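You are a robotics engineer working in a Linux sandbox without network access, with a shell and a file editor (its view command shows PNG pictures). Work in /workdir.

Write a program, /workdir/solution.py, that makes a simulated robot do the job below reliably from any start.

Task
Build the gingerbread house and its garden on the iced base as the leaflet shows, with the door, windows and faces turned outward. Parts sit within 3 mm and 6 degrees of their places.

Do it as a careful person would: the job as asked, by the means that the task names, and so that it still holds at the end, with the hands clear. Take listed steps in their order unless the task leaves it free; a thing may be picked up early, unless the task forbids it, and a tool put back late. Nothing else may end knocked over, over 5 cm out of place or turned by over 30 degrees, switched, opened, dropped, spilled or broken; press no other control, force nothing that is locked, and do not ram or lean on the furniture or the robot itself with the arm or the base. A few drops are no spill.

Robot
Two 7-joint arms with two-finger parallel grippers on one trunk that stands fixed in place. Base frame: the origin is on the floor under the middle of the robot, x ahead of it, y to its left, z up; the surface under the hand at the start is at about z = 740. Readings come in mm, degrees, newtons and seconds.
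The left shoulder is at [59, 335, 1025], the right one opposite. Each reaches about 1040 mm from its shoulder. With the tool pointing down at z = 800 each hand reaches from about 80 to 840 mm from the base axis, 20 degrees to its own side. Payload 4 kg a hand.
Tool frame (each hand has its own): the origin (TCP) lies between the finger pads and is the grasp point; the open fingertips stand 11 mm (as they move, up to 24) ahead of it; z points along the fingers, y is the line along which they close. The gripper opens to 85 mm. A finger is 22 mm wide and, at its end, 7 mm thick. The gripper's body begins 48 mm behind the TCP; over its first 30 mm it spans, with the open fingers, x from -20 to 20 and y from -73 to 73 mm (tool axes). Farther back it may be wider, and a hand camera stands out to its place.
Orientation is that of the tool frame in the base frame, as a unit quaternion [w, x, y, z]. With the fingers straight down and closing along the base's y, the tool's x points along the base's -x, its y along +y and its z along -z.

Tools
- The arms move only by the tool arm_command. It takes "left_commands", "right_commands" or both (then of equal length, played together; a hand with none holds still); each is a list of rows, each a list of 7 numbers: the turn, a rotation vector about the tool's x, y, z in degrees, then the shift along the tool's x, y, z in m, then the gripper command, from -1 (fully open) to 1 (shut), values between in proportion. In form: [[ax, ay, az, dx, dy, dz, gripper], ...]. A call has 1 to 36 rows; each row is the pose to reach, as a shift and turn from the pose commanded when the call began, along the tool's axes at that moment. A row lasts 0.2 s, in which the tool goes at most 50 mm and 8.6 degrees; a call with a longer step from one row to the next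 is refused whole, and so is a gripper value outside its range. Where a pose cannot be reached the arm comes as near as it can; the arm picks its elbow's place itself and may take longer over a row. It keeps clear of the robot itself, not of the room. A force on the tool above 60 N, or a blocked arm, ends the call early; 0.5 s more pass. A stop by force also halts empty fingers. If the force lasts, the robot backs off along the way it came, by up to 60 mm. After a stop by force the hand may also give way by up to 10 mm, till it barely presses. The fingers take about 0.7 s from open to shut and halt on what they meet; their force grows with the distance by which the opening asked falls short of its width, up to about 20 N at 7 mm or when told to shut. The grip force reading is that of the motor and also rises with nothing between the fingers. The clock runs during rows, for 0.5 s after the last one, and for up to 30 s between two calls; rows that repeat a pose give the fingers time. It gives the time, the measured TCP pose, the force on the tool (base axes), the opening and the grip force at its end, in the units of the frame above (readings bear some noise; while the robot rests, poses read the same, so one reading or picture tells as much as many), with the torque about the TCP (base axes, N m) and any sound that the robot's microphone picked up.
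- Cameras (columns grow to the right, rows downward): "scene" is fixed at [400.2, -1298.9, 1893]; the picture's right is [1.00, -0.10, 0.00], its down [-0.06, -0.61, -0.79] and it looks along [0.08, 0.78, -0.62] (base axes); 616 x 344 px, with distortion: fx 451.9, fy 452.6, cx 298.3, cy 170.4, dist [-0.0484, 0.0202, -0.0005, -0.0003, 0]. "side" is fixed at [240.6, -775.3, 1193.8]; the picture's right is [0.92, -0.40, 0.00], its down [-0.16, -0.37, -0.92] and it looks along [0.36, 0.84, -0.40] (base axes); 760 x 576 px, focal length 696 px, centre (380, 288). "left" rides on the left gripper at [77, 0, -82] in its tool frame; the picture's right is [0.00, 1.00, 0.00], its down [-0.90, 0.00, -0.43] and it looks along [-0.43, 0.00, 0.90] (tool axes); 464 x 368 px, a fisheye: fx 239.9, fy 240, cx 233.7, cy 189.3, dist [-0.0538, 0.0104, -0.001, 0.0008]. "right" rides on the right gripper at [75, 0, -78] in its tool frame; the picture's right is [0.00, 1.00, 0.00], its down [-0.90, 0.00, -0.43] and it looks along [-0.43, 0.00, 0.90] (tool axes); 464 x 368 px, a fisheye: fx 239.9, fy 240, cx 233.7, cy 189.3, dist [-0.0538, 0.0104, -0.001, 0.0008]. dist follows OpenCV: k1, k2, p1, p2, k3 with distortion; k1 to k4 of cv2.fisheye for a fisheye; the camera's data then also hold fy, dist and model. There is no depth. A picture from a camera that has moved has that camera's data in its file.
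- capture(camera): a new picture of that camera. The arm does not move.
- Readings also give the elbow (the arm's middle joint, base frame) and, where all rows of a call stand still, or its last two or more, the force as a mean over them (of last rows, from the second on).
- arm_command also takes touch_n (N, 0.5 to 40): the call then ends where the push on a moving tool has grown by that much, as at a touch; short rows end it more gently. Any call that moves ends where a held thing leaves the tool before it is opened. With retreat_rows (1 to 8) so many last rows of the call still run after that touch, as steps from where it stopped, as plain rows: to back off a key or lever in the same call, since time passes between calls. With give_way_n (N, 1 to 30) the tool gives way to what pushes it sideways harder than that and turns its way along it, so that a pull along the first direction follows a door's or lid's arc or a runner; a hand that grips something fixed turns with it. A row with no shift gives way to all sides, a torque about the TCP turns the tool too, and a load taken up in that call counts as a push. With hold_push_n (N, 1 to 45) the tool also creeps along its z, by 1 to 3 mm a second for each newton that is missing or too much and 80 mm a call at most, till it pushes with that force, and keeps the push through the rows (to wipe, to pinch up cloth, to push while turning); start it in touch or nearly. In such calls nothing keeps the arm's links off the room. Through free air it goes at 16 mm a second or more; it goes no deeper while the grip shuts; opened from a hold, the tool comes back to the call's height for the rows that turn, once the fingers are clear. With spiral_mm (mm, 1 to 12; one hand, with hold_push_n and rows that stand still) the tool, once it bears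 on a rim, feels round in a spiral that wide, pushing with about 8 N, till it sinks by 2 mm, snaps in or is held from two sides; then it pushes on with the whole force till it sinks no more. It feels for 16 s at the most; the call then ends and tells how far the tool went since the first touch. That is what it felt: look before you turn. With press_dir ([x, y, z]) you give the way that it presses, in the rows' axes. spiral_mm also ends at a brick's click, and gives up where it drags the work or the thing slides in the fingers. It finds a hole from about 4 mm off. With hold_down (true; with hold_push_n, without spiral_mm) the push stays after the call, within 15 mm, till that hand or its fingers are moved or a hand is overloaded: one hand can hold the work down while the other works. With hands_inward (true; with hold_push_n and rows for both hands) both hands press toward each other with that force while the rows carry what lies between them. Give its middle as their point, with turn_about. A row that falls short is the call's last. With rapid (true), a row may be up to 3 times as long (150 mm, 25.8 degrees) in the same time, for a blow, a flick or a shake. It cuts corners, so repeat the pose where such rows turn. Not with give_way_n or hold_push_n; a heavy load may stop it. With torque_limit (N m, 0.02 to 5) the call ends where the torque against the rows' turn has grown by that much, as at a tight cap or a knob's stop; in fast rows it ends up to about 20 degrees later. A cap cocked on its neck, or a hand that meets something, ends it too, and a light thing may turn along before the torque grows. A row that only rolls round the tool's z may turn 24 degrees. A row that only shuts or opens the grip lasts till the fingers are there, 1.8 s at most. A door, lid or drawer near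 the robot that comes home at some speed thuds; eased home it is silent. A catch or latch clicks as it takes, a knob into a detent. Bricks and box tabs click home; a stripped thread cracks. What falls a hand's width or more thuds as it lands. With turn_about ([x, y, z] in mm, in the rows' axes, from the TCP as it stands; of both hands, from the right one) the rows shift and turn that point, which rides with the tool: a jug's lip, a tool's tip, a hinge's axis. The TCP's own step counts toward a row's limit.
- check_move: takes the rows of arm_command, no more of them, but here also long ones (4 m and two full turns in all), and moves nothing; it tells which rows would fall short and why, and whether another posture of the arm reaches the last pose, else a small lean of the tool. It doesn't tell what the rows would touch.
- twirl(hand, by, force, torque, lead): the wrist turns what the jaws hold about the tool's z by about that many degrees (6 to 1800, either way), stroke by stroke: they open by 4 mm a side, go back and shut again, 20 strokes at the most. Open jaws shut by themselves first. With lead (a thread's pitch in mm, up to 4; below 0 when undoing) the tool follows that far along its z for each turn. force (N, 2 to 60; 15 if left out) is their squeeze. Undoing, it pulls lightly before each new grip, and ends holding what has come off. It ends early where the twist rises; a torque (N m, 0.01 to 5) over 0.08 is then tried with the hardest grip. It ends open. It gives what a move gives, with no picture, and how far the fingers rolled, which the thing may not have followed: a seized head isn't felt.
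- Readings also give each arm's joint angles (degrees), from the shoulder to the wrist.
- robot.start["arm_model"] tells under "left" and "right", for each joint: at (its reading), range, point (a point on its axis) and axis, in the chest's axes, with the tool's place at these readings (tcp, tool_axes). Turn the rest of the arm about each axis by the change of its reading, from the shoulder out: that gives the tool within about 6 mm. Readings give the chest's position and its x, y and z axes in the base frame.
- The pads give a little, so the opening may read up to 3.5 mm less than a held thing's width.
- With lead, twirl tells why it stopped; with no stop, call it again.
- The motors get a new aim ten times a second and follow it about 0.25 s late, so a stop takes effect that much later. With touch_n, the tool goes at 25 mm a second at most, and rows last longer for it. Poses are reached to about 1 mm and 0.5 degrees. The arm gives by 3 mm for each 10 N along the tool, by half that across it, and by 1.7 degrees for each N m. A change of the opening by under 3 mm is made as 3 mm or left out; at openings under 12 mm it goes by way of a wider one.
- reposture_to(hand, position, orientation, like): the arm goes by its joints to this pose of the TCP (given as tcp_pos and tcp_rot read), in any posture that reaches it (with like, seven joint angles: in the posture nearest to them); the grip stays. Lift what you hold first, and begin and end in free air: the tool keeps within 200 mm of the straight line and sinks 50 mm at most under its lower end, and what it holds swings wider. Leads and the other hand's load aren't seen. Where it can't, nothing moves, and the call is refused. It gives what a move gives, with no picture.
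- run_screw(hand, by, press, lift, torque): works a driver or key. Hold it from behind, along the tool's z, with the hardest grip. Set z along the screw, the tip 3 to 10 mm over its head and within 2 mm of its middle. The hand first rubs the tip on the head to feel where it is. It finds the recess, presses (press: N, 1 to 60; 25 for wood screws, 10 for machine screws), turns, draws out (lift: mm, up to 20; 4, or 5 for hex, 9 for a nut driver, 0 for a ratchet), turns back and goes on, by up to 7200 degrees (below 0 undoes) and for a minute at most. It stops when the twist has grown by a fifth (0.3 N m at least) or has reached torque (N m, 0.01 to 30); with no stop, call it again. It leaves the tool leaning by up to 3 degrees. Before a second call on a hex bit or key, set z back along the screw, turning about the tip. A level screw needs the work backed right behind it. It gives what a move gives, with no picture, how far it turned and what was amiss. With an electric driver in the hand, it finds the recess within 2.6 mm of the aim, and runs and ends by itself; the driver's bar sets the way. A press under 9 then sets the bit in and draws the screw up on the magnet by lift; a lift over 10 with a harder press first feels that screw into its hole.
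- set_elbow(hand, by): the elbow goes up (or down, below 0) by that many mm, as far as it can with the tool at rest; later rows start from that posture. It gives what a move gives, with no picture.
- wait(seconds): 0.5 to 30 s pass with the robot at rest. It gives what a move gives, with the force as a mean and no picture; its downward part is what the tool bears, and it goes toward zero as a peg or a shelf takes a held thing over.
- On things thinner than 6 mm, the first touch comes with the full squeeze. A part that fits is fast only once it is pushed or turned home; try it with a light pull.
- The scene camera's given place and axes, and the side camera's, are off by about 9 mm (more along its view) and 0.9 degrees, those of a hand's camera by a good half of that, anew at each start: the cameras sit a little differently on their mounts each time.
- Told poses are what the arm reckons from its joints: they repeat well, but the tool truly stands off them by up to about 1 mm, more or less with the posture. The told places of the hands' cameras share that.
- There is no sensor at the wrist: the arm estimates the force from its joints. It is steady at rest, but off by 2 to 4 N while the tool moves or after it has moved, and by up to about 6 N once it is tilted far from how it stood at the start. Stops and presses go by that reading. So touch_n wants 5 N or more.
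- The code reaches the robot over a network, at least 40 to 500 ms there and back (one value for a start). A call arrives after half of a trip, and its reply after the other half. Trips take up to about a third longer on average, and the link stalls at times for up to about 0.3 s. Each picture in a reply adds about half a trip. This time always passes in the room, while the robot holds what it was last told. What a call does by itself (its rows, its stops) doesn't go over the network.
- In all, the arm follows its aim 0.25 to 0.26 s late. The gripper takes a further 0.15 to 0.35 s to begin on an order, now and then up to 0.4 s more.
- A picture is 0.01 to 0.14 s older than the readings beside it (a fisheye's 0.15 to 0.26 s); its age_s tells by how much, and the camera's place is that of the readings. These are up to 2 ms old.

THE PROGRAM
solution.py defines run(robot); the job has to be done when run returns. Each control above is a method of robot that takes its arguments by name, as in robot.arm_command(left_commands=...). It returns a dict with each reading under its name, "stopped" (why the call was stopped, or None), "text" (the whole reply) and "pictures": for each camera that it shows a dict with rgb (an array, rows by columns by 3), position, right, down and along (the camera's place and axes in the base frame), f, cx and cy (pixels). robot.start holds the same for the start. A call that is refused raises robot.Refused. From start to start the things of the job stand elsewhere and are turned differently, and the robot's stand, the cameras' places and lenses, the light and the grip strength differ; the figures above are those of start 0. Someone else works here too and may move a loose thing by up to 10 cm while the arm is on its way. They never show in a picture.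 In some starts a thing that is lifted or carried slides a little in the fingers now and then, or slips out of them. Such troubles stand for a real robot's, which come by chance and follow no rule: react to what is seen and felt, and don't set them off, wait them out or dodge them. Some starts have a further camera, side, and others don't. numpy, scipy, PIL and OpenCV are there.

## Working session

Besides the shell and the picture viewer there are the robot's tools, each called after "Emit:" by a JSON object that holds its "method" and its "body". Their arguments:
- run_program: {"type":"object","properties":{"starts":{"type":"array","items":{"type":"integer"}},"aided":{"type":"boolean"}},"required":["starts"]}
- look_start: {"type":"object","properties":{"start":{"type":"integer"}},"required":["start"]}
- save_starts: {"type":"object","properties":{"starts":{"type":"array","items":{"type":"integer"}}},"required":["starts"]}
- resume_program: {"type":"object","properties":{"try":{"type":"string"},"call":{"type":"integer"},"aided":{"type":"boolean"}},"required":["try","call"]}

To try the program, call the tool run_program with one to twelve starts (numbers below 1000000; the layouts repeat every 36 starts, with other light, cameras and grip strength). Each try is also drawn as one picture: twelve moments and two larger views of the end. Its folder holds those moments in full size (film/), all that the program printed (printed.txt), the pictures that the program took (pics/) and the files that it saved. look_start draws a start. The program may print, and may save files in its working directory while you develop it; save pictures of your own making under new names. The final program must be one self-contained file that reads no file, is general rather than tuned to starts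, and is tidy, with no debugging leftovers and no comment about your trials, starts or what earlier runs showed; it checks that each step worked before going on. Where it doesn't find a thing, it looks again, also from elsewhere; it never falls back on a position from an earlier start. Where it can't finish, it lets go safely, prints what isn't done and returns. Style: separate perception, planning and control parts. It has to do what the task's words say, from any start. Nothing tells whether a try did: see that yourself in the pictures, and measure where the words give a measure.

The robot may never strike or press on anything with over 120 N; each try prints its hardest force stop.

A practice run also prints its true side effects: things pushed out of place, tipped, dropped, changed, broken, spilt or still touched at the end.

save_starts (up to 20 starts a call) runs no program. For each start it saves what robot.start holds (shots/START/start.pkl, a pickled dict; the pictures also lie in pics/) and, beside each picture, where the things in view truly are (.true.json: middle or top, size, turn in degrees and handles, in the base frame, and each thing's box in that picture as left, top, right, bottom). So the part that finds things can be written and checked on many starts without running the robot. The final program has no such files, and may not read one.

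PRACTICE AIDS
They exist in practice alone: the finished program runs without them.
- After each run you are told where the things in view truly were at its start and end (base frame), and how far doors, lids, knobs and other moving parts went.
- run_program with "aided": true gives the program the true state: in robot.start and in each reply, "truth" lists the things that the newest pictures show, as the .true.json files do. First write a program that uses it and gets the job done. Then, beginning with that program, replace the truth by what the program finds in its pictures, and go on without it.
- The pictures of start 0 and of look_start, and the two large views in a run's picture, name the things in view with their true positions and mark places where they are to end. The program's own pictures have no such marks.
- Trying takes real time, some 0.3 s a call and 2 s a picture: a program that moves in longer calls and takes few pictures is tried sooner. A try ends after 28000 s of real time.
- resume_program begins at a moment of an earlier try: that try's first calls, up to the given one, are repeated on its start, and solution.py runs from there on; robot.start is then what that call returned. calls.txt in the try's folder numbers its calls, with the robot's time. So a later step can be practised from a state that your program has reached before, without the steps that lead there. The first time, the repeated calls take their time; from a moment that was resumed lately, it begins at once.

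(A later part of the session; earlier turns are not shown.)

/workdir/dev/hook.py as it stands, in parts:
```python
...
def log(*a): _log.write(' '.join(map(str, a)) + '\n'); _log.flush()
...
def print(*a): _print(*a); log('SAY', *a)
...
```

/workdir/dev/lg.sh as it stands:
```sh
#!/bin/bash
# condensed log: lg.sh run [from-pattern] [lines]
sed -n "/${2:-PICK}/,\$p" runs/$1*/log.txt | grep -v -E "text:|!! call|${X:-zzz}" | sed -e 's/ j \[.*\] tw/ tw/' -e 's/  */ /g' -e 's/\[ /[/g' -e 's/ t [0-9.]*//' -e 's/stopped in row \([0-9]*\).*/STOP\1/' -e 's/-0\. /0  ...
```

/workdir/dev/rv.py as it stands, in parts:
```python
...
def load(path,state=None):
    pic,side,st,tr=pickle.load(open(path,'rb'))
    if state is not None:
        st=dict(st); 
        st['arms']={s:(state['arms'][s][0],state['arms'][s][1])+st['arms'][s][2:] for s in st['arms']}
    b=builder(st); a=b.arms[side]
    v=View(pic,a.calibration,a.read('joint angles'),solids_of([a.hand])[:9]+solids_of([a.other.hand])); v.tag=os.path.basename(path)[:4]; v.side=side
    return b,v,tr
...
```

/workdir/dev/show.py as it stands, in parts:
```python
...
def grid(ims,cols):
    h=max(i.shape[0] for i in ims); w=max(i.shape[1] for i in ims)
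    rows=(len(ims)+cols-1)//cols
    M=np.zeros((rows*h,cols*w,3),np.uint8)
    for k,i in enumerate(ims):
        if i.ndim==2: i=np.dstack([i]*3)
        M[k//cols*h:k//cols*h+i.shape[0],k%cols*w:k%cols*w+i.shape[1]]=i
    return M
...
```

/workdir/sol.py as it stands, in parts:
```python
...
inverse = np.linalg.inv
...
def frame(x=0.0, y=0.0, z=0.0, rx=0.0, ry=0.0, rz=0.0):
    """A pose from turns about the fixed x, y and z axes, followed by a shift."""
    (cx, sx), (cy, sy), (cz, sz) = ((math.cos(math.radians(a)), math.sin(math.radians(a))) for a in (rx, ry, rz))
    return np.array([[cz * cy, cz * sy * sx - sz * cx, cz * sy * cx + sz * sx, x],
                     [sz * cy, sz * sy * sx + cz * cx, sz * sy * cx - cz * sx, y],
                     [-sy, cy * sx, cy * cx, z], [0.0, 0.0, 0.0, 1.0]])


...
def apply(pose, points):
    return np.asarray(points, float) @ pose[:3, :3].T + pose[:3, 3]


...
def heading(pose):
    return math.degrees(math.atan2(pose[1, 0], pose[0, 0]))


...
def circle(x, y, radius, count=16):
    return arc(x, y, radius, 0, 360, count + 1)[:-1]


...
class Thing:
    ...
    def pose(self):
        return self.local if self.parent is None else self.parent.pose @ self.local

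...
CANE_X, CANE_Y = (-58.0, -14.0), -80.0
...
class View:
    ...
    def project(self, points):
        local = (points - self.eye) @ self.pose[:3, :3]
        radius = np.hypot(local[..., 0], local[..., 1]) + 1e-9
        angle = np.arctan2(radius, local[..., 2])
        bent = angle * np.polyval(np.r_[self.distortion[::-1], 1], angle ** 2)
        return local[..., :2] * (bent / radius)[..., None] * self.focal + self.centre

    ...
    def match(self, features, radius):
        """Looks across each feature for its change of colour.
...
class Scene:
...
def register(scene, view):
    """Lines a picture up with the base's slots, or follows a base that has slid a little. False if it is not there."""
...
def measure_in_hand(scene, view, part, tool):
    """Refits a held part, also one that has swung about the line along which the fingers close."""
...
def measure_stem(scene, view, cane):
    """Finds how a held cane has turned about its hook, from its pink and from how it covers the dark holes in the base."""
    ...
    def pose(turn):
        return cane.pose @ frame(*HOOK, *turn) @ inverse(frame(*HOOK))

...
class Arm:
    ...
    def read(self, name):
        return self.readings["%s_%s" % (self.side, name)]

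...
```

```bash
cd /workdir && dev/lg.sh 056_start113 'look v321' 50; grep -E "text:" runs/056_start113/log.txt | tail -3 | cut -c1-400; python -m dev.vw 056_start113 309:front_cane,base 312:front_cane,base 315:front_cane,base 318:front_cane,base
```

```text
 look v321 right
 fit base 1 [0.1 0.19 0 0 0 0.01] 60/75
 fit front cane 1 [-4.5 0.37 -0.13 0 0 -1.42] 38/90
 measured True front cane true ndy cane [0.12 -11.35 7.26] dyaw -3.3 tilt 3
 stem [-0.26 -1.83 0.09 -2.1 0.3 0.01] true ndy cane [0.2 -10.74 6.86] dyaw -3.3 tilt 3
 move 322 right [575.74 -107.33 829.02] err [0.72 0.28 0.08 -0.18 0.12 -0.2 ] F [2.0, -1.3, -0.2] w 26.7 7.2 tw 100 
 move 323 right [575.69 -105.77 817.05] err [-1.23 -0.66 -2.48 -0.13 -0.08 -0.14] F [0.2, -2.2, 5.9] w 26.7 7.2 tw 100 
 look v324 right
 fit front cane 1 [-0.03 -0.07 2.01 0.01 -0.01 0 ] 35/90
 measured False front cane true ndy cane [0.62 -11.61 8.01] dyaw -3.3 tilt 4
 move 325 right [576.39 -105.48 835.98] err [0.3 0.13 -0.02 -0.09 0.1 -0.1 ] F [1.5, -0.5, -2.2] w 26.7 6.7 tw 101 
 move 326 right [574.1 -108.39 836.02] err [0.54 0.34 0.9 -0.01 0.19 0.26] F [3.5, 0.1, -0.5] w 26.7 6.7 tw 101 
 look v327 right
 fit base 1 [0.07 0.19 0 0 0 0.01] 60/72
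 fit front cane 1 [-1.98 -0.21 -0.13 0 0 -1.15] 33/93
 measured False front cane true ndy cane [1.16 -11.46 8.87] dyaw -3.8 tilt 4
 stem [0.52 1.31 -0.08 1.5 -0.6 0.01] true ndy cane [1.01 -11.84 9.16] dyaw -3.8 tilt 4
 move 328 right [572.23 -107.31 829.63] err [-0.25 0.46 0.68 0.22 0.21 0.19] F [1.3, -2.7, 0.4] w 26.7 6.5 tw 103 
 move 329 right [571.73 -105.74 817.74] err [-0.88 -0.29 -1.96 0.16 -0.01 0.13] F [0.2, -0.6, 4.0] w 26.7 6.8 tw 103 
 look v330 right
 fit front cane 1 [0.16 -0.06 2.3 0.01 0.02 0 ] 34/91
 measured False front cane true ndy cane [0.76 -12.23 8.56] dyaw -3.8 tilt 2
 grip 331 right 35 35.1 0.0
 move 332 right [571.84 -105.6 869.98] err [0.54 -0.07 0.86 0.07 0.07 -0.02] F [0.4, 0.0, -0.9] w 35.1 0.1 tw 105 
 move 333 right [572.2 -134.36 879.33] err [0.17 -0.48 0.14 0.3 -0.18 -0.07] F [1.6, 0.1, -1.9] w 85.2 0.0 tw 90 
 look v334 right
 fit base 1 [0.06 0.11 0 0 0 0.01] 72/86
 fit front cane 1 [-0.02 0.34 0.08 -7.44 -0.09 0.43] 8/98
 measured False front cane true read man [43.71 7.99 2.79] dyaw -0.1 tilt 0
 move 335 right [598.02 -127.44 879.33] err [0.42 0.73 0.53 -0.11 0.13 -0.1 ] F [1.4, -0.6, 0.0] w 85.2 0.1 tw 45 
 look v336 right
 fit base 1 [0.05 0.21 0 0 0 0.01] 57/70
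 fit front cane 1 [-0.01 -0.17 -0.03 4.89 0.66 -0.47] 5/78
 measured False front cane true read man [43.71 7.99 2.79] dyaw -0.1 tilt 0
 move 337 right [594.75 -95.74 929.93] err [-0.38 0.14 0.36 0.08 0.28 -0.06] F [1.3, -1.3, -0.5] w 85.2 0.1 tw 135 
 look v338 right
 fit base 1 [0.04 0.13 0 0 0 0.01] 48/87
 fit front cane 1 [0 0 0 0 0 0.] 0/63
 measured False front cane true read man [43.71 7.99 2.79] dyaw -0.1 tilt 0
 DONE right cane est err [0 0 0 0 0 0.] true read man [43.71 7.99 2.79] dyaw -0.1 tilt 0
SAY The right cane could not be confirmed in its place.
 move 340 right [500 -210 1160.] err [0.92 -0.26 0.98 -0.01 -0.14 -0.18] F [1.8, -0.2, -0.3] w 85.2 0.0 tw -145 
 move 342 left [500 210 1160.] err [-0.67 -0.38 -0.36 -0.02 -0.1 -0.03] F [1.3, -0.2, 1.2] w 84.9 0.0 tw 145 
END sim 776.8 pics 83 cpu 146
      text: time_s: 721.6 | left_tcp_pos: [380.9, 619.0, 1090.2] | left_tcp_rot: [-0.001, 0.968, 0.252, -0.002] | left_ft_force: [-0.4, -1.1, 2.5] | left_ft_torque: [0.17, -0.13, -0.08] | left_gripper_width: 84.9 | left_finger_force: 0.1 | left_joint angles: [-33.2, 16.4, 12.4, 79.1, -3.2, 85.0, 16.2] | left_elbow: [157.1, 399.9, 1428.0] | right_tcp_pos: [572.6, -87.5, 827.1] | right_tcp_rot: [-0.
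309 front cane [ 0.04 -0.05 -0.   -0.98  0.01  0.02] 39 82
309 base [ 0.54  0.22  0.    0.    0.   -0.2 ] 363 536
312 front cane [ -0.32   0.36   0.04 -10.09  -0.05   0.1 ] 34 88
312 base [ 0.09 -0.04  0.    0.    0.   -0.23] 313 498
315 front cane [ -0.32   0.39   0.05 -10.12  -0.04   0.06] 37 88
315 base [ 0.52  0.02  0.    0.    0.   -0.23] 357 528
318 front cane [-0.38  0.31  0.1  -4.47 -0.06  0.08] 25 90
318 base [ 0.05 -0.05 -0.    0.    0.   -0.12] 266 456
```

View /workdir/v/a.png

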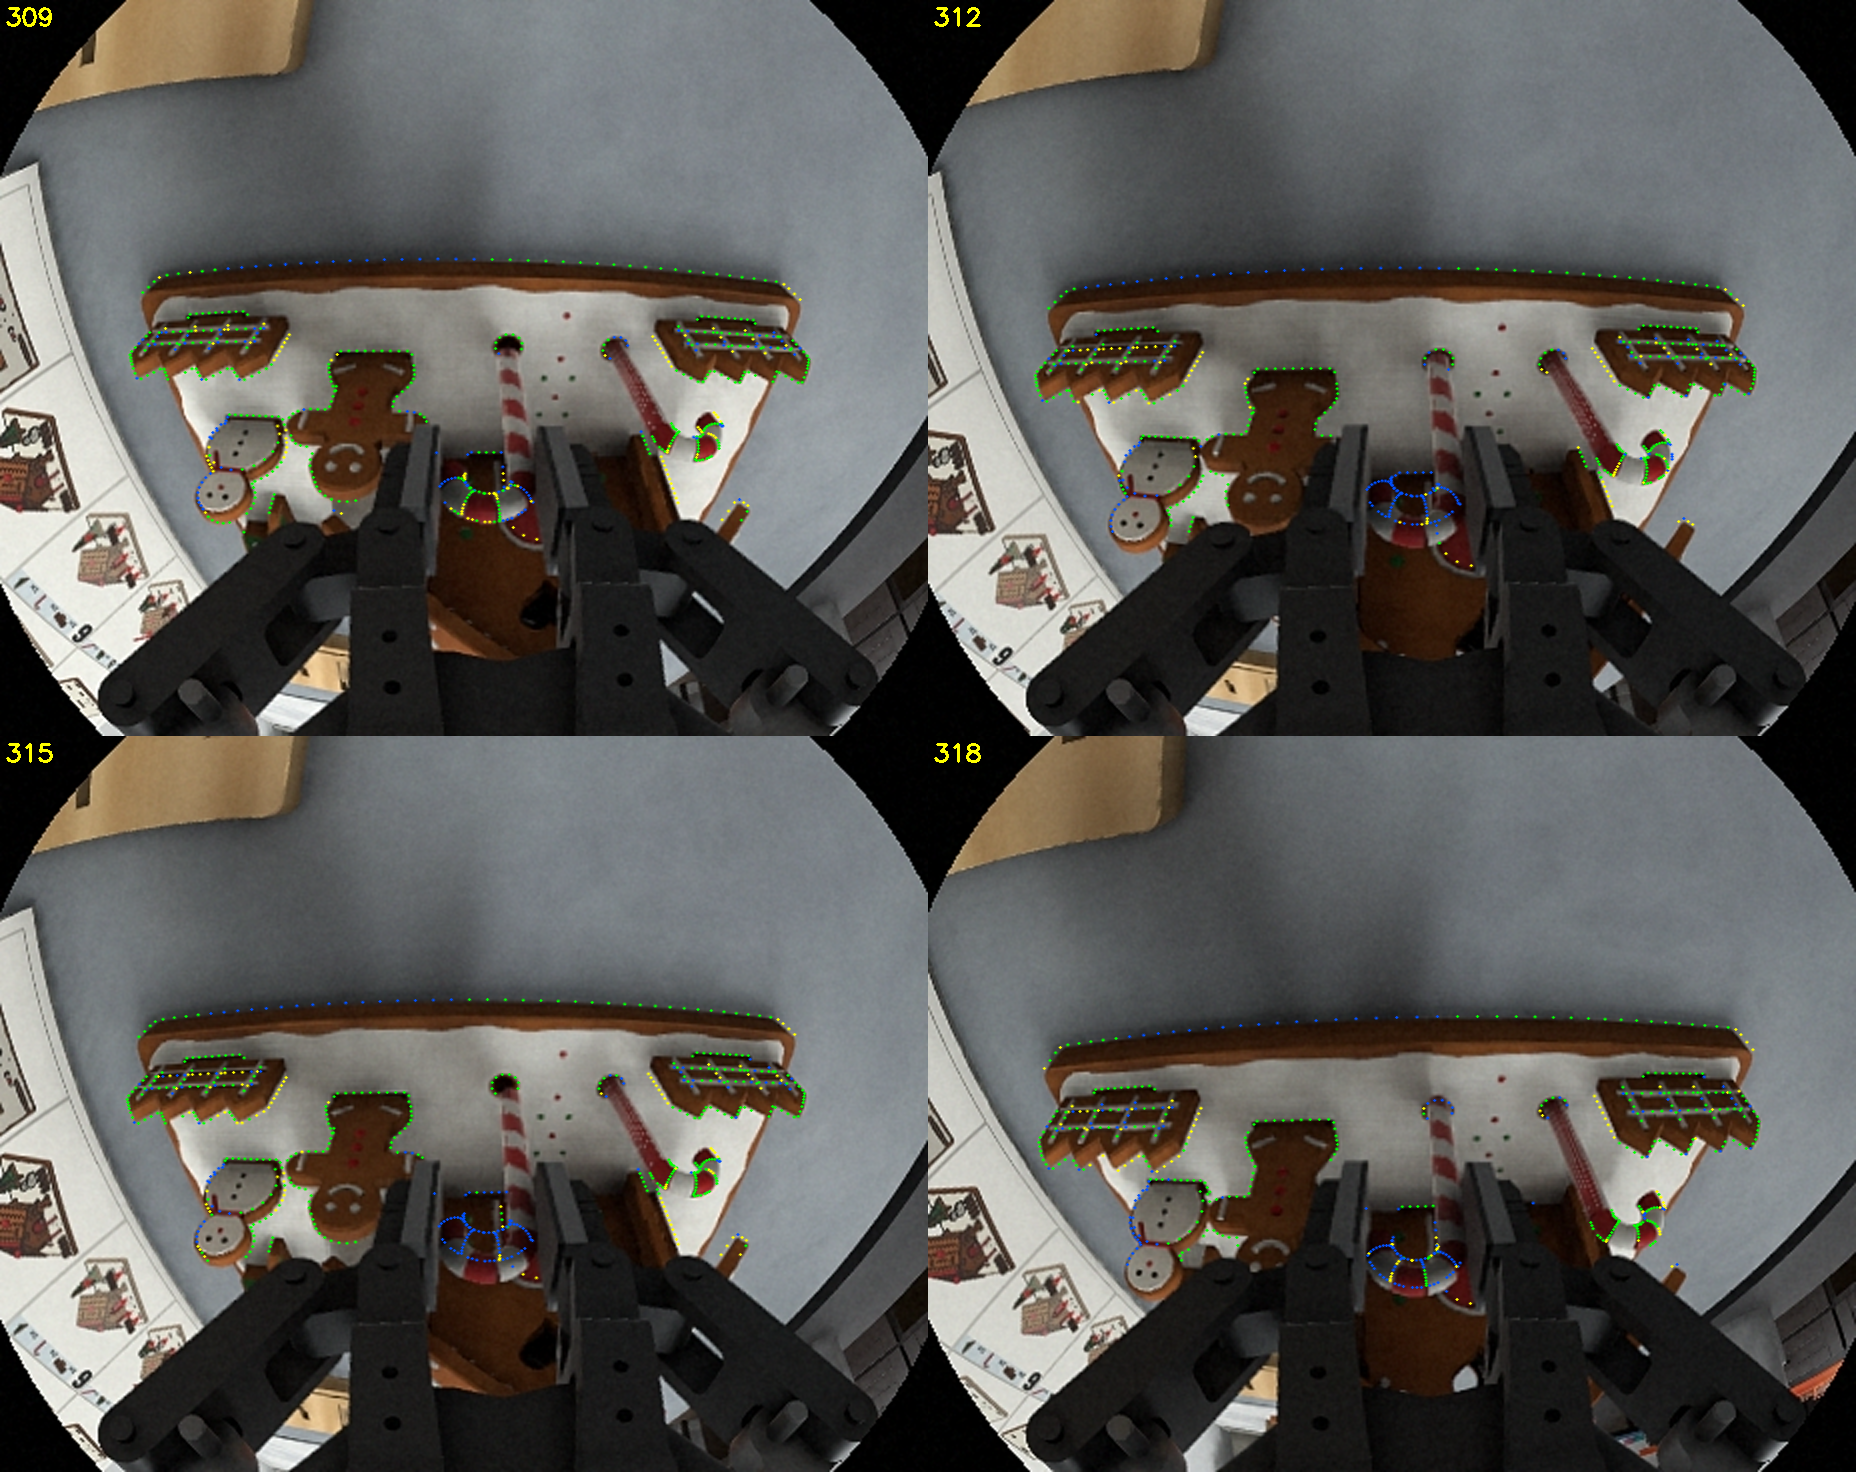

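```bash
cd /workdir && grep -E "text:" runs/056_start113/log.txt | tail -1 | cut -c400-900; cat dev/t56.py; python -m dev.t56 056; cat > dev/t63.py <<'EOF'
from dev.rv import *
import sys
run=glob.glob('runs/%s*'%sys.argv[1])[0]; ims=[]
for tag in sys.argv[2:]:
    b,v,tr=load('%s/v%03d.pkl'%(run,int(tag)))
    arm=[a for a in b.arms.values() if a.load][0]; t=arm.load
    S=5; x0,y0=190,140
    im=up(np.clip(v.rgb[y0:y0+150,x0:x0+100]*1.5,0,255).astype(np.uint8),S)
    def P(p): return tuple(int(x*16) for x in ((v.project(p)-(x0,y0)+.5)*S-.5))
    for x in CANE_X:
        for q in circle(x,CANE_Y,5.55,16): cv2.circle(im,P(apply(b.base.pose,(*q,0))),20,(0,255,0),-1,cv2.LINE_AA,4)
    for q in circle(0,0,3.9,12): cv2.circle(im,P(apply(t.pose,(*q,-12))),20,(0,255,255),-1,cv2.LINE_AA,4)
    T=[x for x in tr if 'cane' in x['name']]; B=[x for x in tr if 'iced' in x['name']][0]
    Bp=frame(*B['centre'][:2],756,rz=B['yaw'])
    print(tag,'bel base',b.base.pose[:3,3],heading(b.base.pose),B['centre'],B['yaw'],[(apply(inverse(Bp),x['centre']),x['yaw'],x['tilt']) for x in T], 'bel',apply(inverse(b.base.pose)@t.pose,[t.model.middle,(0,0,-12)]))
    ims.append(im)
sv('a',grid(ims,4))
EOF
python -m dev.t63 056_start113 309 312 315 318
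```

```text
.061, 0.729, -0.677, -0.078] | right_ft_force: [0.4, -0.4, -0.9] | right_ft_torque: [0.25, 0.17, -0.14] | right_gripper_width: 27.3 | right_finger_force: 7.5 | right_joint angles: [34.6, 47.7, 28.0, 81.7, -37.6, 59.0, -79.7] | right_elbow: [321.1, -156.9, 1306.0] | right joints allow a turn about the tool's z of: [110.0, -320.0] | chest position: 
import glob,re,sys
import numpy as np
rows=[]
for d in sorted(sum((glob.glob('runs/%s*'%p) for p in sys.argv[1:]),[])):
    L=open(d+'/log.txt').read().split('\n')
    for i,l in enumerate(L):
        m=re.match(r'PUT (.*) call (\d+)',l)
        if not m: continue
        blk=[]
        for k in L[i+1:]:
            if k.startswith(('PUT','PICK')) or k.strip().startswith('grip'): break
            blk.append(k)
        # insertion move = move directly followed by a look and no 'fit base'
        tries=0; first=None; last=None
        for j,k in enumerate(blk):
            if re.match(r'\s*(slid|measured|stem)',k) and tries==0: last=k
            if k.strip().startswith('move') and j>0 and (['']+[x for x in blk[:j] if not x.strip().startswith(('!!','text'))])[-1].strip().startswith('move'):
                nxt=[x for x in blk[j+1:j+3]]
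                if (not nxt or nxt[0].strip().startswith('look')) and not (len(nxt)>1 and 'fit base' in nxt[1]):
                    tries+=1
                    if tries==1: first=(last,re.search(r'err \[(.*?)\]',k)[1].split()[2])
        if first and first[0]:
            t=re.search(r'true .*\[(.*)\] dyaw (\S+) tilt (\d+)',first[0])
            rows.append((d[5:],m[1],int(m[2]),tries,np.array(t[1].split(),float) if t else np.full(3,np.nan),t and float(t[2]),t and int(t[3]),float(first[1])))
print(len(rows))
for n in sorted(set(r[1].split()[-1] for r in rows)):
    R=[r for r in rows if r[1].split()[-1]==n]; F=np.array([r[4] for r in R]); F=F[np.abs(F).max(1)<15]
    print('%-8s'%n,len(R),'missed',sum(r[3]>1 for r in R),'err mean',F.mean(0).round(1),'sd',F.std(0).round(1))
for r in rows:
    if r[3]>1: print(*r)
166
cane     20 missed 5 err mean [-0.1  0.1  0.6] sd [0.5 0.6 0.4]
fence    20 missed 0 err mean [ 0.2 -0.2  0.1] sd [0.8 1.  0.8]
gable    22 missed 0 err mean [ 0.2 -0.   0.2] sd [0.7 0.5 0.8]
man      10 missed 0 err mean [ 0.5 -0.   0.3] sd [0.7 0.5 0.4]
place    1 missed 0 err mean [1.5 0.4 1.7] sd [0. 0. 0.]
roof     21 missed 2 err mean [ 0.1 -0.1  1.5] sd [0.8 0.7 0.4]
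snowman  10 missed 0 err mean [-0.1  0.2 -0.2] sd [0.6 1.  0.6]
spot     10 missed 0 err mean [-1.1 -0.3 -0.1] sd [1.7 1.4 0.5]
stick    10 missed 0 err mean [-0.  -0.2 -0.2] sd [0.5 0.4 0.4]
tree     20 missed 0 err mean [-0.6  0.2  0.4] sd [0.6 0.7 0.7]
wall     22 missed 0 err mean [ 0.2 -0.  -0.2] sd [0.5 0.8 0.8]
056_start110 right roof 140 6 [-0.02 -0.45  0.82] -0.1 40 -9.38
056_start110 right roof 199 5 [0.06 0.05 0.8 ] 0.3 40 -9.22
056_start112 right cane 327 2 [ 0.4  -0.61  0.09] 2.1 1 -7.7
056_start113 right cane 307 4 [ 0.45 -0.63  0.6 ] 0.6 1 -3.94
056_start115 left cane 285 4 [0.4  1.09 0.94] 3.6 1 -9.88
056_start116 right cane 318 2 [-0.16  0.42  0.23] 0.5 0 -8.51
056_start118 left cane 296 2 [-1.21  1.35  1.25] 0.7 1 -7.83
309 bel base [570.23  -2.65 755.99] 4.059523585038889 [569.0, -1.0, 748.0] 4.0 [(array([ -2.73, -82.01,  47.  ]), 5.0, 1), (array([-69.84, -81.33,  26.  ]), -176.0, 5)] bel [[ -3.62 -82.27  46.25]
 [-13.87 -82.29   8.03]]
312 bel base [570.23  -2.65 755.99] 4.059523585038889 [569.0, -1.0, 748.0] 4.0 [(array([ -2.52, -79.02,  39.  ]), 4.0, 5), (array([-69.84, -81.33,  26.  ]), -176.0, 5)] bel [[ -2.67 -77.82  31.61]
 [-12.95 -77.75  -6.6 ]]
315 bel base [570.23  -2.65 755.99] 4.059523585038889 [569.0, -1.0, 748.0] 4.0 [(array([ -2.87, -84.  ,  53.  ]), 4.0, 5), (array([-69.84, -81.33,  26.  ]), -176.0, 5)] bel [[ -3.52 -82.38  46.39]
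 [-13.81 -82.42   8.17]]
318 bel base [570.23  -2.65 755.99] 4.059523585038889 [569.0, -1.0, 748.0] 4.0 [(array([ -3.08, -87.  ,  38.  ]), 2.0, 3), (array([-69.84, -81.33,  26.  ]), -176.0, 5)] bel [[ -3.7  -79.82  30.33]
 [-14.08 -79.63  -7.85]]
```

View /workdir/v/a.png

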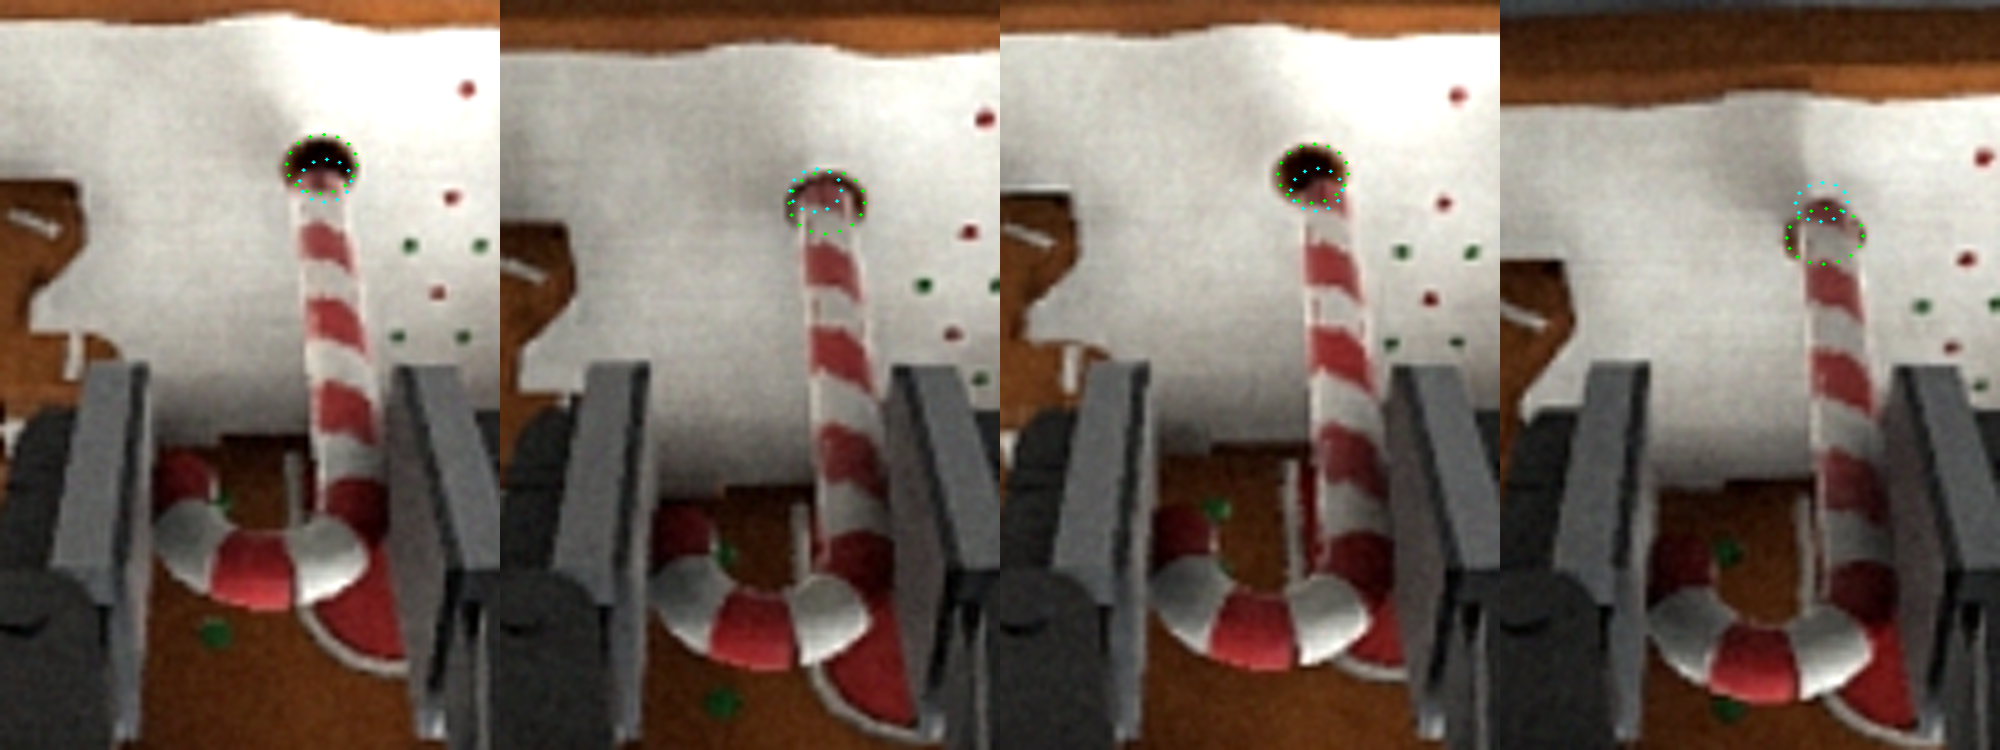

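```bash
cd /workdir && for a in "112 right" "115 left" "116 right" "118 left"; do set -- $a; echo == $1; X='fit base|look' dev/lg.sh 056_start$1 "PUT $2 cane" 40 | sed '/grip/,$d' | cut -c1-135; done
```

```text
== 112
PUT right cane call 327
 move 328 right [453.35 76.88 842.89] err [-0.01 -0.16 -0.68 0 0.19 -0.04] F [1.4, 2.8, 2.2] w 27.2 8.3 tw -27 
 fit front cane 1 [-0.16 0.06 -0.02 0 0 2.45] 45/82
 measured True front cane true ndy cane [1.02 -0.48 0.11] dyaw 2.1 tilt 1
 stem [1.31 0.26 -0.24 0.3 -1.5 0 ] true ndy cane [0.4 -0.61 0.09] dyaw 2.1 tilt 1
 move 330 right [452.94 76. 835.87] err [0.01 0.45 -0.48 0.02 0.16 -0.03] F [0.4, 1.0, 0.9] w 27.2 9.0 tw -28 
 move 331 right [453.12 74.41 823.9 ] err [-1.44 0.99 -7.7 0.01 0.11 -0.02] F [1.4, 1.9, 0.9] w 27.2 9.4 tw -28 STOP6
 fit front cane 1 [0.34 0.04 2.21 -0.01 0.04 0 ] 39/82
 measured True front cane true ndy cane [-0.16 -0.9 1.74] dyaw 1.7 tilt 1
 move 333 right [453.97 74.63 840.69] err [-0.51 -0.41 -0.58 0 0 0 ] F [1.8, 0.5, 1.3] w 27.2 9.6 tw -28 
 move 334 right [452.84 76.94 840.66] err [0.29 -0.83 -0.68 0.02 0.16 -0.03] F [2.2, 0.0, -0.4] w 27.2 9.6 tw -28 
 fit front cane 1 [-0.5 -0.5 -0.02 0 0 -0.14] 45/82
 measured True front cane true ndy cane [-0.27 -0.66 1.11] dyaw 1.6 tilt 1
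 stem [0 -0.26 0 -0.3 0 0 ] true ndy cane [-0.27 -0.54 1.11] dyaw 1.6 tilt 1
 move 336 right [453.43 76.58 833.5 ] err [-0.18 0.16 -0.52 0.1 0.05 -0.1 ] F [2.5, 0.2, 0.7] w 27.2 9.0 tw -28 
 move 337 right [453.71 75.12 821.53] err [-0.72 0.22 0.45 -0.01 -0.05 -0.06] F [1.8, -0.3, 0.1] w 27.2 9.6 tw -27 
 fit front cane 1 [0.03 0.06 -0.29 -0.01 0.01 0.01] 45/82
 measured True front cane true ndy cane [0.67 -0.92 1.34] dyaw 1.7 tilt 0
== 115
PUT left cane call 285
 move 286 right [432.69 -117.3 844.32] err [-0.14 0.3 -0.91 -0.13 -0.12 0.2 ] F [0.9, -2.0, -0.6] w 27.2 10.4 tw 114 
 fit rear cane 1 [0.45 -0.33 0.03 0 0 4.28] 53/82
 measured True rear cane true ndy cane [0.4 0.13 0.92] dyaw 3.6 tilt 1
 stem [0 -2.09 0.04 -2.4 0 0 ] true ndy cane [0.4 1.09 0.94] dyaw 3.6 tilt 1
 move 288 right [432.05 -117.01 837.31] err [-0.15 0.46 -0.42 -0.13 -0.04 -0.15] F [-2.3, 0.2, -0.2] w 27.2 10.7 tw 114 
 move 289 right [431.91 -116.1 825.34] err [0.49 -0.1 -9.88 -0.09 -0.03 -0.1 ] F [-2.3, -0.4, -0.7] w 27.2 10.1 tw 114 STOP4
 fit rear cane 1 [-0.08 -0.04 2.25 0.01 0 0 ] 45/72
 measured True rear cane true ndy cane [0.81 0.53 -0.37] dyaw 3.0 tilt 3
 move 291 right [432.07 -116.11 842.09] err [0.24 -0.2 0.07 0.16 0.04 0 ] F [-2.2, -1.4, -1.1] w 27.2 10.2 tw 114 
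 move 292 right [431.83 -116.39 842.07] err [0.2 -0.51 0.24 -0.13 -0.04 -0.15] F [-2.2, -1.5, -1.0] w 27.2 10.2 tw 114 
 fit rear cane 1 [-0.36 0.17 0.02 0 0 -0.25] 44/76
 measured True rear cane true ndy cane [1.17 1.4 0.07] dyaw 2.8 tilt 3
 stem [1.31 1.05 -0.23 1.2 -1.5 0.02] true ndy cane [0.55 0.9 0.02] dyaw 2.8 tilt 3
 move 294 right [432.15 -117.73 835.1 ] err [-0.27 0.4 -0.14 0.23 0.08 0.08] F [-2.7, -1.8, -0.6] w 27.2 9.6 tw 115 
 move 295 right [431.55 -116.87 823.06] err [-0.77 -0.3 -10.18 0.21 -0.1 0.06] F [-0.9, -0.4, -0.3] w 27.2 10.0 tw 115 STOP4
 fit rear cane 1 [0.01 -0.06 1.66 0.01 0.01 0 ] 45/79
 measured True rear cane true ndy cane [0.37 1.82 1.02] dyaw 3.2 tilt 3
 move 297 right [431.07 -116. 840.39] err [1.37 -0.13 -0.6 0 0 0 ] F [-1.7, 0.0, -2.3] w 27.2 9.8 tw 114 
 move 298 right [431.93 -117.11 840.44] err [0.01 0.19 -0.39 0.13 0.13 0.08] F [-1.7, 0.0, -2.2] w 27.2 9.8 tw 114 
 fit rear cane 1 [-0.18 0.14 0.04 0 0 0.61] 45/81
 measured True rear cane true ndy cane [-0.23 1.74 0.46] dyaw 3.8 tilt 3
 stem [0 1.57 0.02 1.8 0 0 ] true ndy cane [-0.23 1. 0.41] dyaw 3.8 tilt 3
 move 300 right [430.96 -119.03 833.49] err [0.78 0.01 0.06 -0.09 0.13 -0.16] F [-1.6, -0.5, 0.3] w 27.2 9.5 tw 111 
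 move 301 right [430.66 -117.98 821.5 ] err [0.63 -0.97 -9. 0.09 0.13 -0.11] F [-1.2, -2.8, -4.1] w 27.2 9.2 tw 111 STOP4
 fit rear cane 1 [-0.3 -0.08 2.69 0.01 -0.03 -0.01] 41/81
 measured True rear cane true ndy cane [0.41 0.96 0.07] dyaw 3.0 tilt 3
 move 303 right [431.66 -118.2 837.78] err [-0.11 1.1 -0.47 0 0 0 ] F [-1.2, -1.2, -1.7] w 27.2 9.8 tw 111 
 move 304 right [432.35 -117.59 837.8 ] err [-0.06 0.3 -0.13 0.07 0.17 -0.16] F [-1.3, -2.0, -0.4] w 27.2 9.7 tw 111 
 fit rear cane 1 [0 0.01 0.05 0 0 1.29] 44/81
 measured True rear cane true ndy cane [0.64 1.17 0.72] dyaw 4.3 tilt 3
 stem [0.26 0.26 -0.05 0.3 -0.3 0 ] true ndy cane [0.52 1.05 0.71] dyaw 4.3 tilt 3
 move 306 right [434.15 -117.48 830.85] err [-0.41 0.68 0.01 -0.08 -0.19 0.21] F [-2.3, -1.5, -1.1] w 27.2 9.3 tw 109 
 move 307 right [434.02 -116.68 818.86] err [-0.08 0.36 -0.07 -0.11 -0.24 0.15] F [-0.5, -0.6, -0.3] w 27.2 9.1 tw 110 
 fit rear cane 1 [-0.36 -0.03 0.2 0.01 -0.03 0 ] 50/75
 measured True rear cane true ndy cane [0.99 0.25 0.52] dyaw 4.4 tilt 2
== 116
PUT right cane call 318
 move 319 right [552.29 -59.03 844.97] err [0.1 -0.34 -0.56 -0.07 0.31 0.07] F [0.0, 1.7, 2.8] w 27.3 6.9 tw 136 
 fit front cane 1 [-0.51 -0.43 0 0 0 -0.96] 35/64
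 measured True front cane true ndy cane [-0.4 0.79 0.24] dyaw 0.5 tilt 0
 stem [-0.52 0.79 0.11 0.9 0.6 0 ] true ndy cane [-0.16 0.42 0.23] dyaw 0.5 tilt 0
 move 321 right [551.69 -59.85 837.97] err [-0.4 0.09 0.25 0.14 -0.12 0.18] F [0.8, 2.9, 1.4] w 27.3 6.4 tw 139 
 move 322 right [551.43 -59.06 825.99] err [-0.3 -1.37 -8.51 0.1 -0.09 0.12] F [0.6, 1.9, 1.9] w 27.3 6.4 tw 139 STOP4
 fit front cane 1 [-0.09 0.01 3.82 0 -0.01 0 ] 36/65
 measured True front cane true ndy cane [0.25 0.41 0.42] dyaw 0.5 tilt 2
 move 324 right [552.74 -58.74 841.18] err [0.71 1.16 -0.14 0 0 0 ] F [1.0, 2.6, 1.1] w 27.3 7.0 tw 139 
 move 325 right [551.64 -59.19 841.15] err [0.17 0.21 0.15 0.14 -0.12 0.17] F [1.1, 2.7, 1.1] w 27.3 6.9 tw 139 
 fit front cane 1 [-0.19 -0.02 -0.01 0 0 -1.39] 37/65
 measured True front cane true ndy cane [0.46 -0.15 -0.07] dyaw -0.8 tilt 2
 stem [0.52 -1.31 -0.08 -1.5 -0.6 -0.01] true ndy cane [0.21 0.47 -0.07] dyaw -0.8 tilt 2
 move 327 right [551.79 -60.44 834.15] err [0.11 0.23 0.01 0.01 0.18 -0.24] F [-1.1, 1.1, 2.7] w 27.3 6.6 tw 138 
 move 328 right [551.73 -59.24 822.15] err [-0.1 0.28 -0.5 0 0.13 -0.17] F [0.4, 0.9, 3.3] w 27.3 6.4 tw 139 
 fit front cane 1 [0.2 -0.02 -0.39 0 0.02 0 ] 34/64
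 measured True front cane true ndy cane [-0.57 0.39 0.69] dyaw -0.9 tilt 0
== 118
PUT left cane call 296
 move 297 right [448.62 27.62 843.28] err [-0.69 -0.25 -0.46 0.04 -0.29 -0.03] F [-0.1, -0.2, 0.6] w 27.2 10.8 tw 147 
 fit front cane 1 [0.13 0.54 0.03 0 0 -0.73] 50/80
 measured True front cane true ndy cane [-1.45 0.76 1.23] dyaw 0.7 tilt 1
 stem [-0.52 -1.31 0.12 -1.5 0.6 0.01] true ndy cane [-1.21 1.35 1.25] dyaw 0.7 tilt 1
 move 299 right [449.54 28.74 836.38] err [-0.22 0.09 -0.38 0 -0.13 0.22] F [0.0, -0.1, -0.4] w 27.2 10.6 tw 148 
 move 300 right [449.85 29.92 824.39] err [-1.87 -0.19 -7.83 0.02 -0.09 0.31] F [1.2, 0.5, 0.5] w 27.2 9.7 tw 149 STOP5
 fit front cane 1 [-0.35 -0.08 4.25 0.01 -0.04 0 ] 41/81
 measured True front cane true ndy cane [-0.27 1.52 0.49] dyaw 0.8 tilt 3
 move 302 right [450.19 30.3 839.14] err [0.39 0.17 -0.33 -0.02 0 -0.16] F [0.5, 0.1, -1.2] w 27.2 10.0 tw 148 
 move 303 right [449.39 28.1 839.14] err [0.65 0.36 -0.17 -0.11 -0.2 -0.09] F [0.8, 1.3, 0.8] w 27.2 10.0 tw 148 
 fit front cane 1 [-0.29 -0.56 0.04 0 0 1.49] 41/82
 measured True front cane true ndy cane [-0.4 0.94 0.71] dyaw 2.8 tilt 3
 stem [0.26 1.31 -0.03 1.5 -0.3 0 ] true ndy cane [-0.52 0.34 0.7 ] dyaw 2.8 tilt 3
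 move 305 right [448.84 28.17 832.05] err [-0.14 -0.31 -0.33 0.27 0.2 -0.23] F [0.5, -0.7, 0.5] w 27.2 9.9 tw 146 
 move 306 right [448.82 29.69 820.01] err [0.16 -0.59 0.34 0.52 0.29 -0.19] F [2.2, -2.8, 0.2] w 27.2 9.9 tw 148 
 fit front cane 1 [-0.12 -0.01 0.03 0 -0.01 0 ] 47/81
 measured True front cane true ndy cane [-0.06 -0.04 1.18] dyaw 2.3 tilt 1
```

```bash
cd /workdir && cat > dev/t64.py <<'EOF'
"""cane tip overlays after measuring: t64 RUN [from to]"""
from dev.rv import *
import sys,re
items=[]
for run in sorted(glob.glob('runs/%s*'%sys.argv[1])):
    L=open(run+'/log.txt').read().split('\n'); tag=None
    for i,l in enumerate(L):
        if m:=re.match(r'\s*look v(\d+)',l): tag=int(m[1])
        if l.strip().startswith('stem'):
            mv=[x for x in L[i+1:i+8] if x.strip().startswith('move')]
            items.append((run,tag,len(mv)>1 and 'stopped' in mv[1]))
a,z=(int(x) for x in sys.argv[2:4]) if len(sys.argv)>2 else (0,99)
ims=[]
for run,tag,miss in items[a:z]:
    b,v,tr=load('%s/v%03d.pkl'%(run,tag))
    arm=[a for a in b.arms.values() if a.load][0]; t=arm.load
    register(b.scene,v); measure_in_hand(b.scene,v,t,arm.pose); p0=t.pose; measure_stem(b.scene,v,t)
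    S=7; c=v.project(apply(t.pose,(0,0,-12))).round().astype(int); x0,y0=c[0]-20,c[1]-18
    crop=v.rgb[y0:y0+50,x0:x0+40]
    im=up(np.clip(crop*235/np.percentile(crop,90),0,255).astype(np.uint8),S)
    def P(p): return tuple(int(x*16) for x in ((v.project(p)-(x0,y0)+.5)*S-.5))
    for x in CANE_X:
        for q in circle(x,CANE_Y,5.55,16): cv2.circle(im,P(apply(b.base.pose,(*q,0))),20,(0,255,0),-1,cv2.LINE_AA,4)
    for q in circle(0,0,3.9,12): cv2.circle(im,P(apply(t.pose,(*q,-12))),24,(0,120,255),-1,cv2.LINE_AA,4)
    cv2.putText(im,'%s %d %s'%(run[-3:],tag,'MISS'*miss),(5,20),0,0.6,(0,0,255),2)
    ims.append(im)
os.path.exists('v/a.png') and os.remove('v/a.png')
sv('a',grid(ims,7))
EOF
python -m dev.t64 056 0 28
```

```text
(no output)
```

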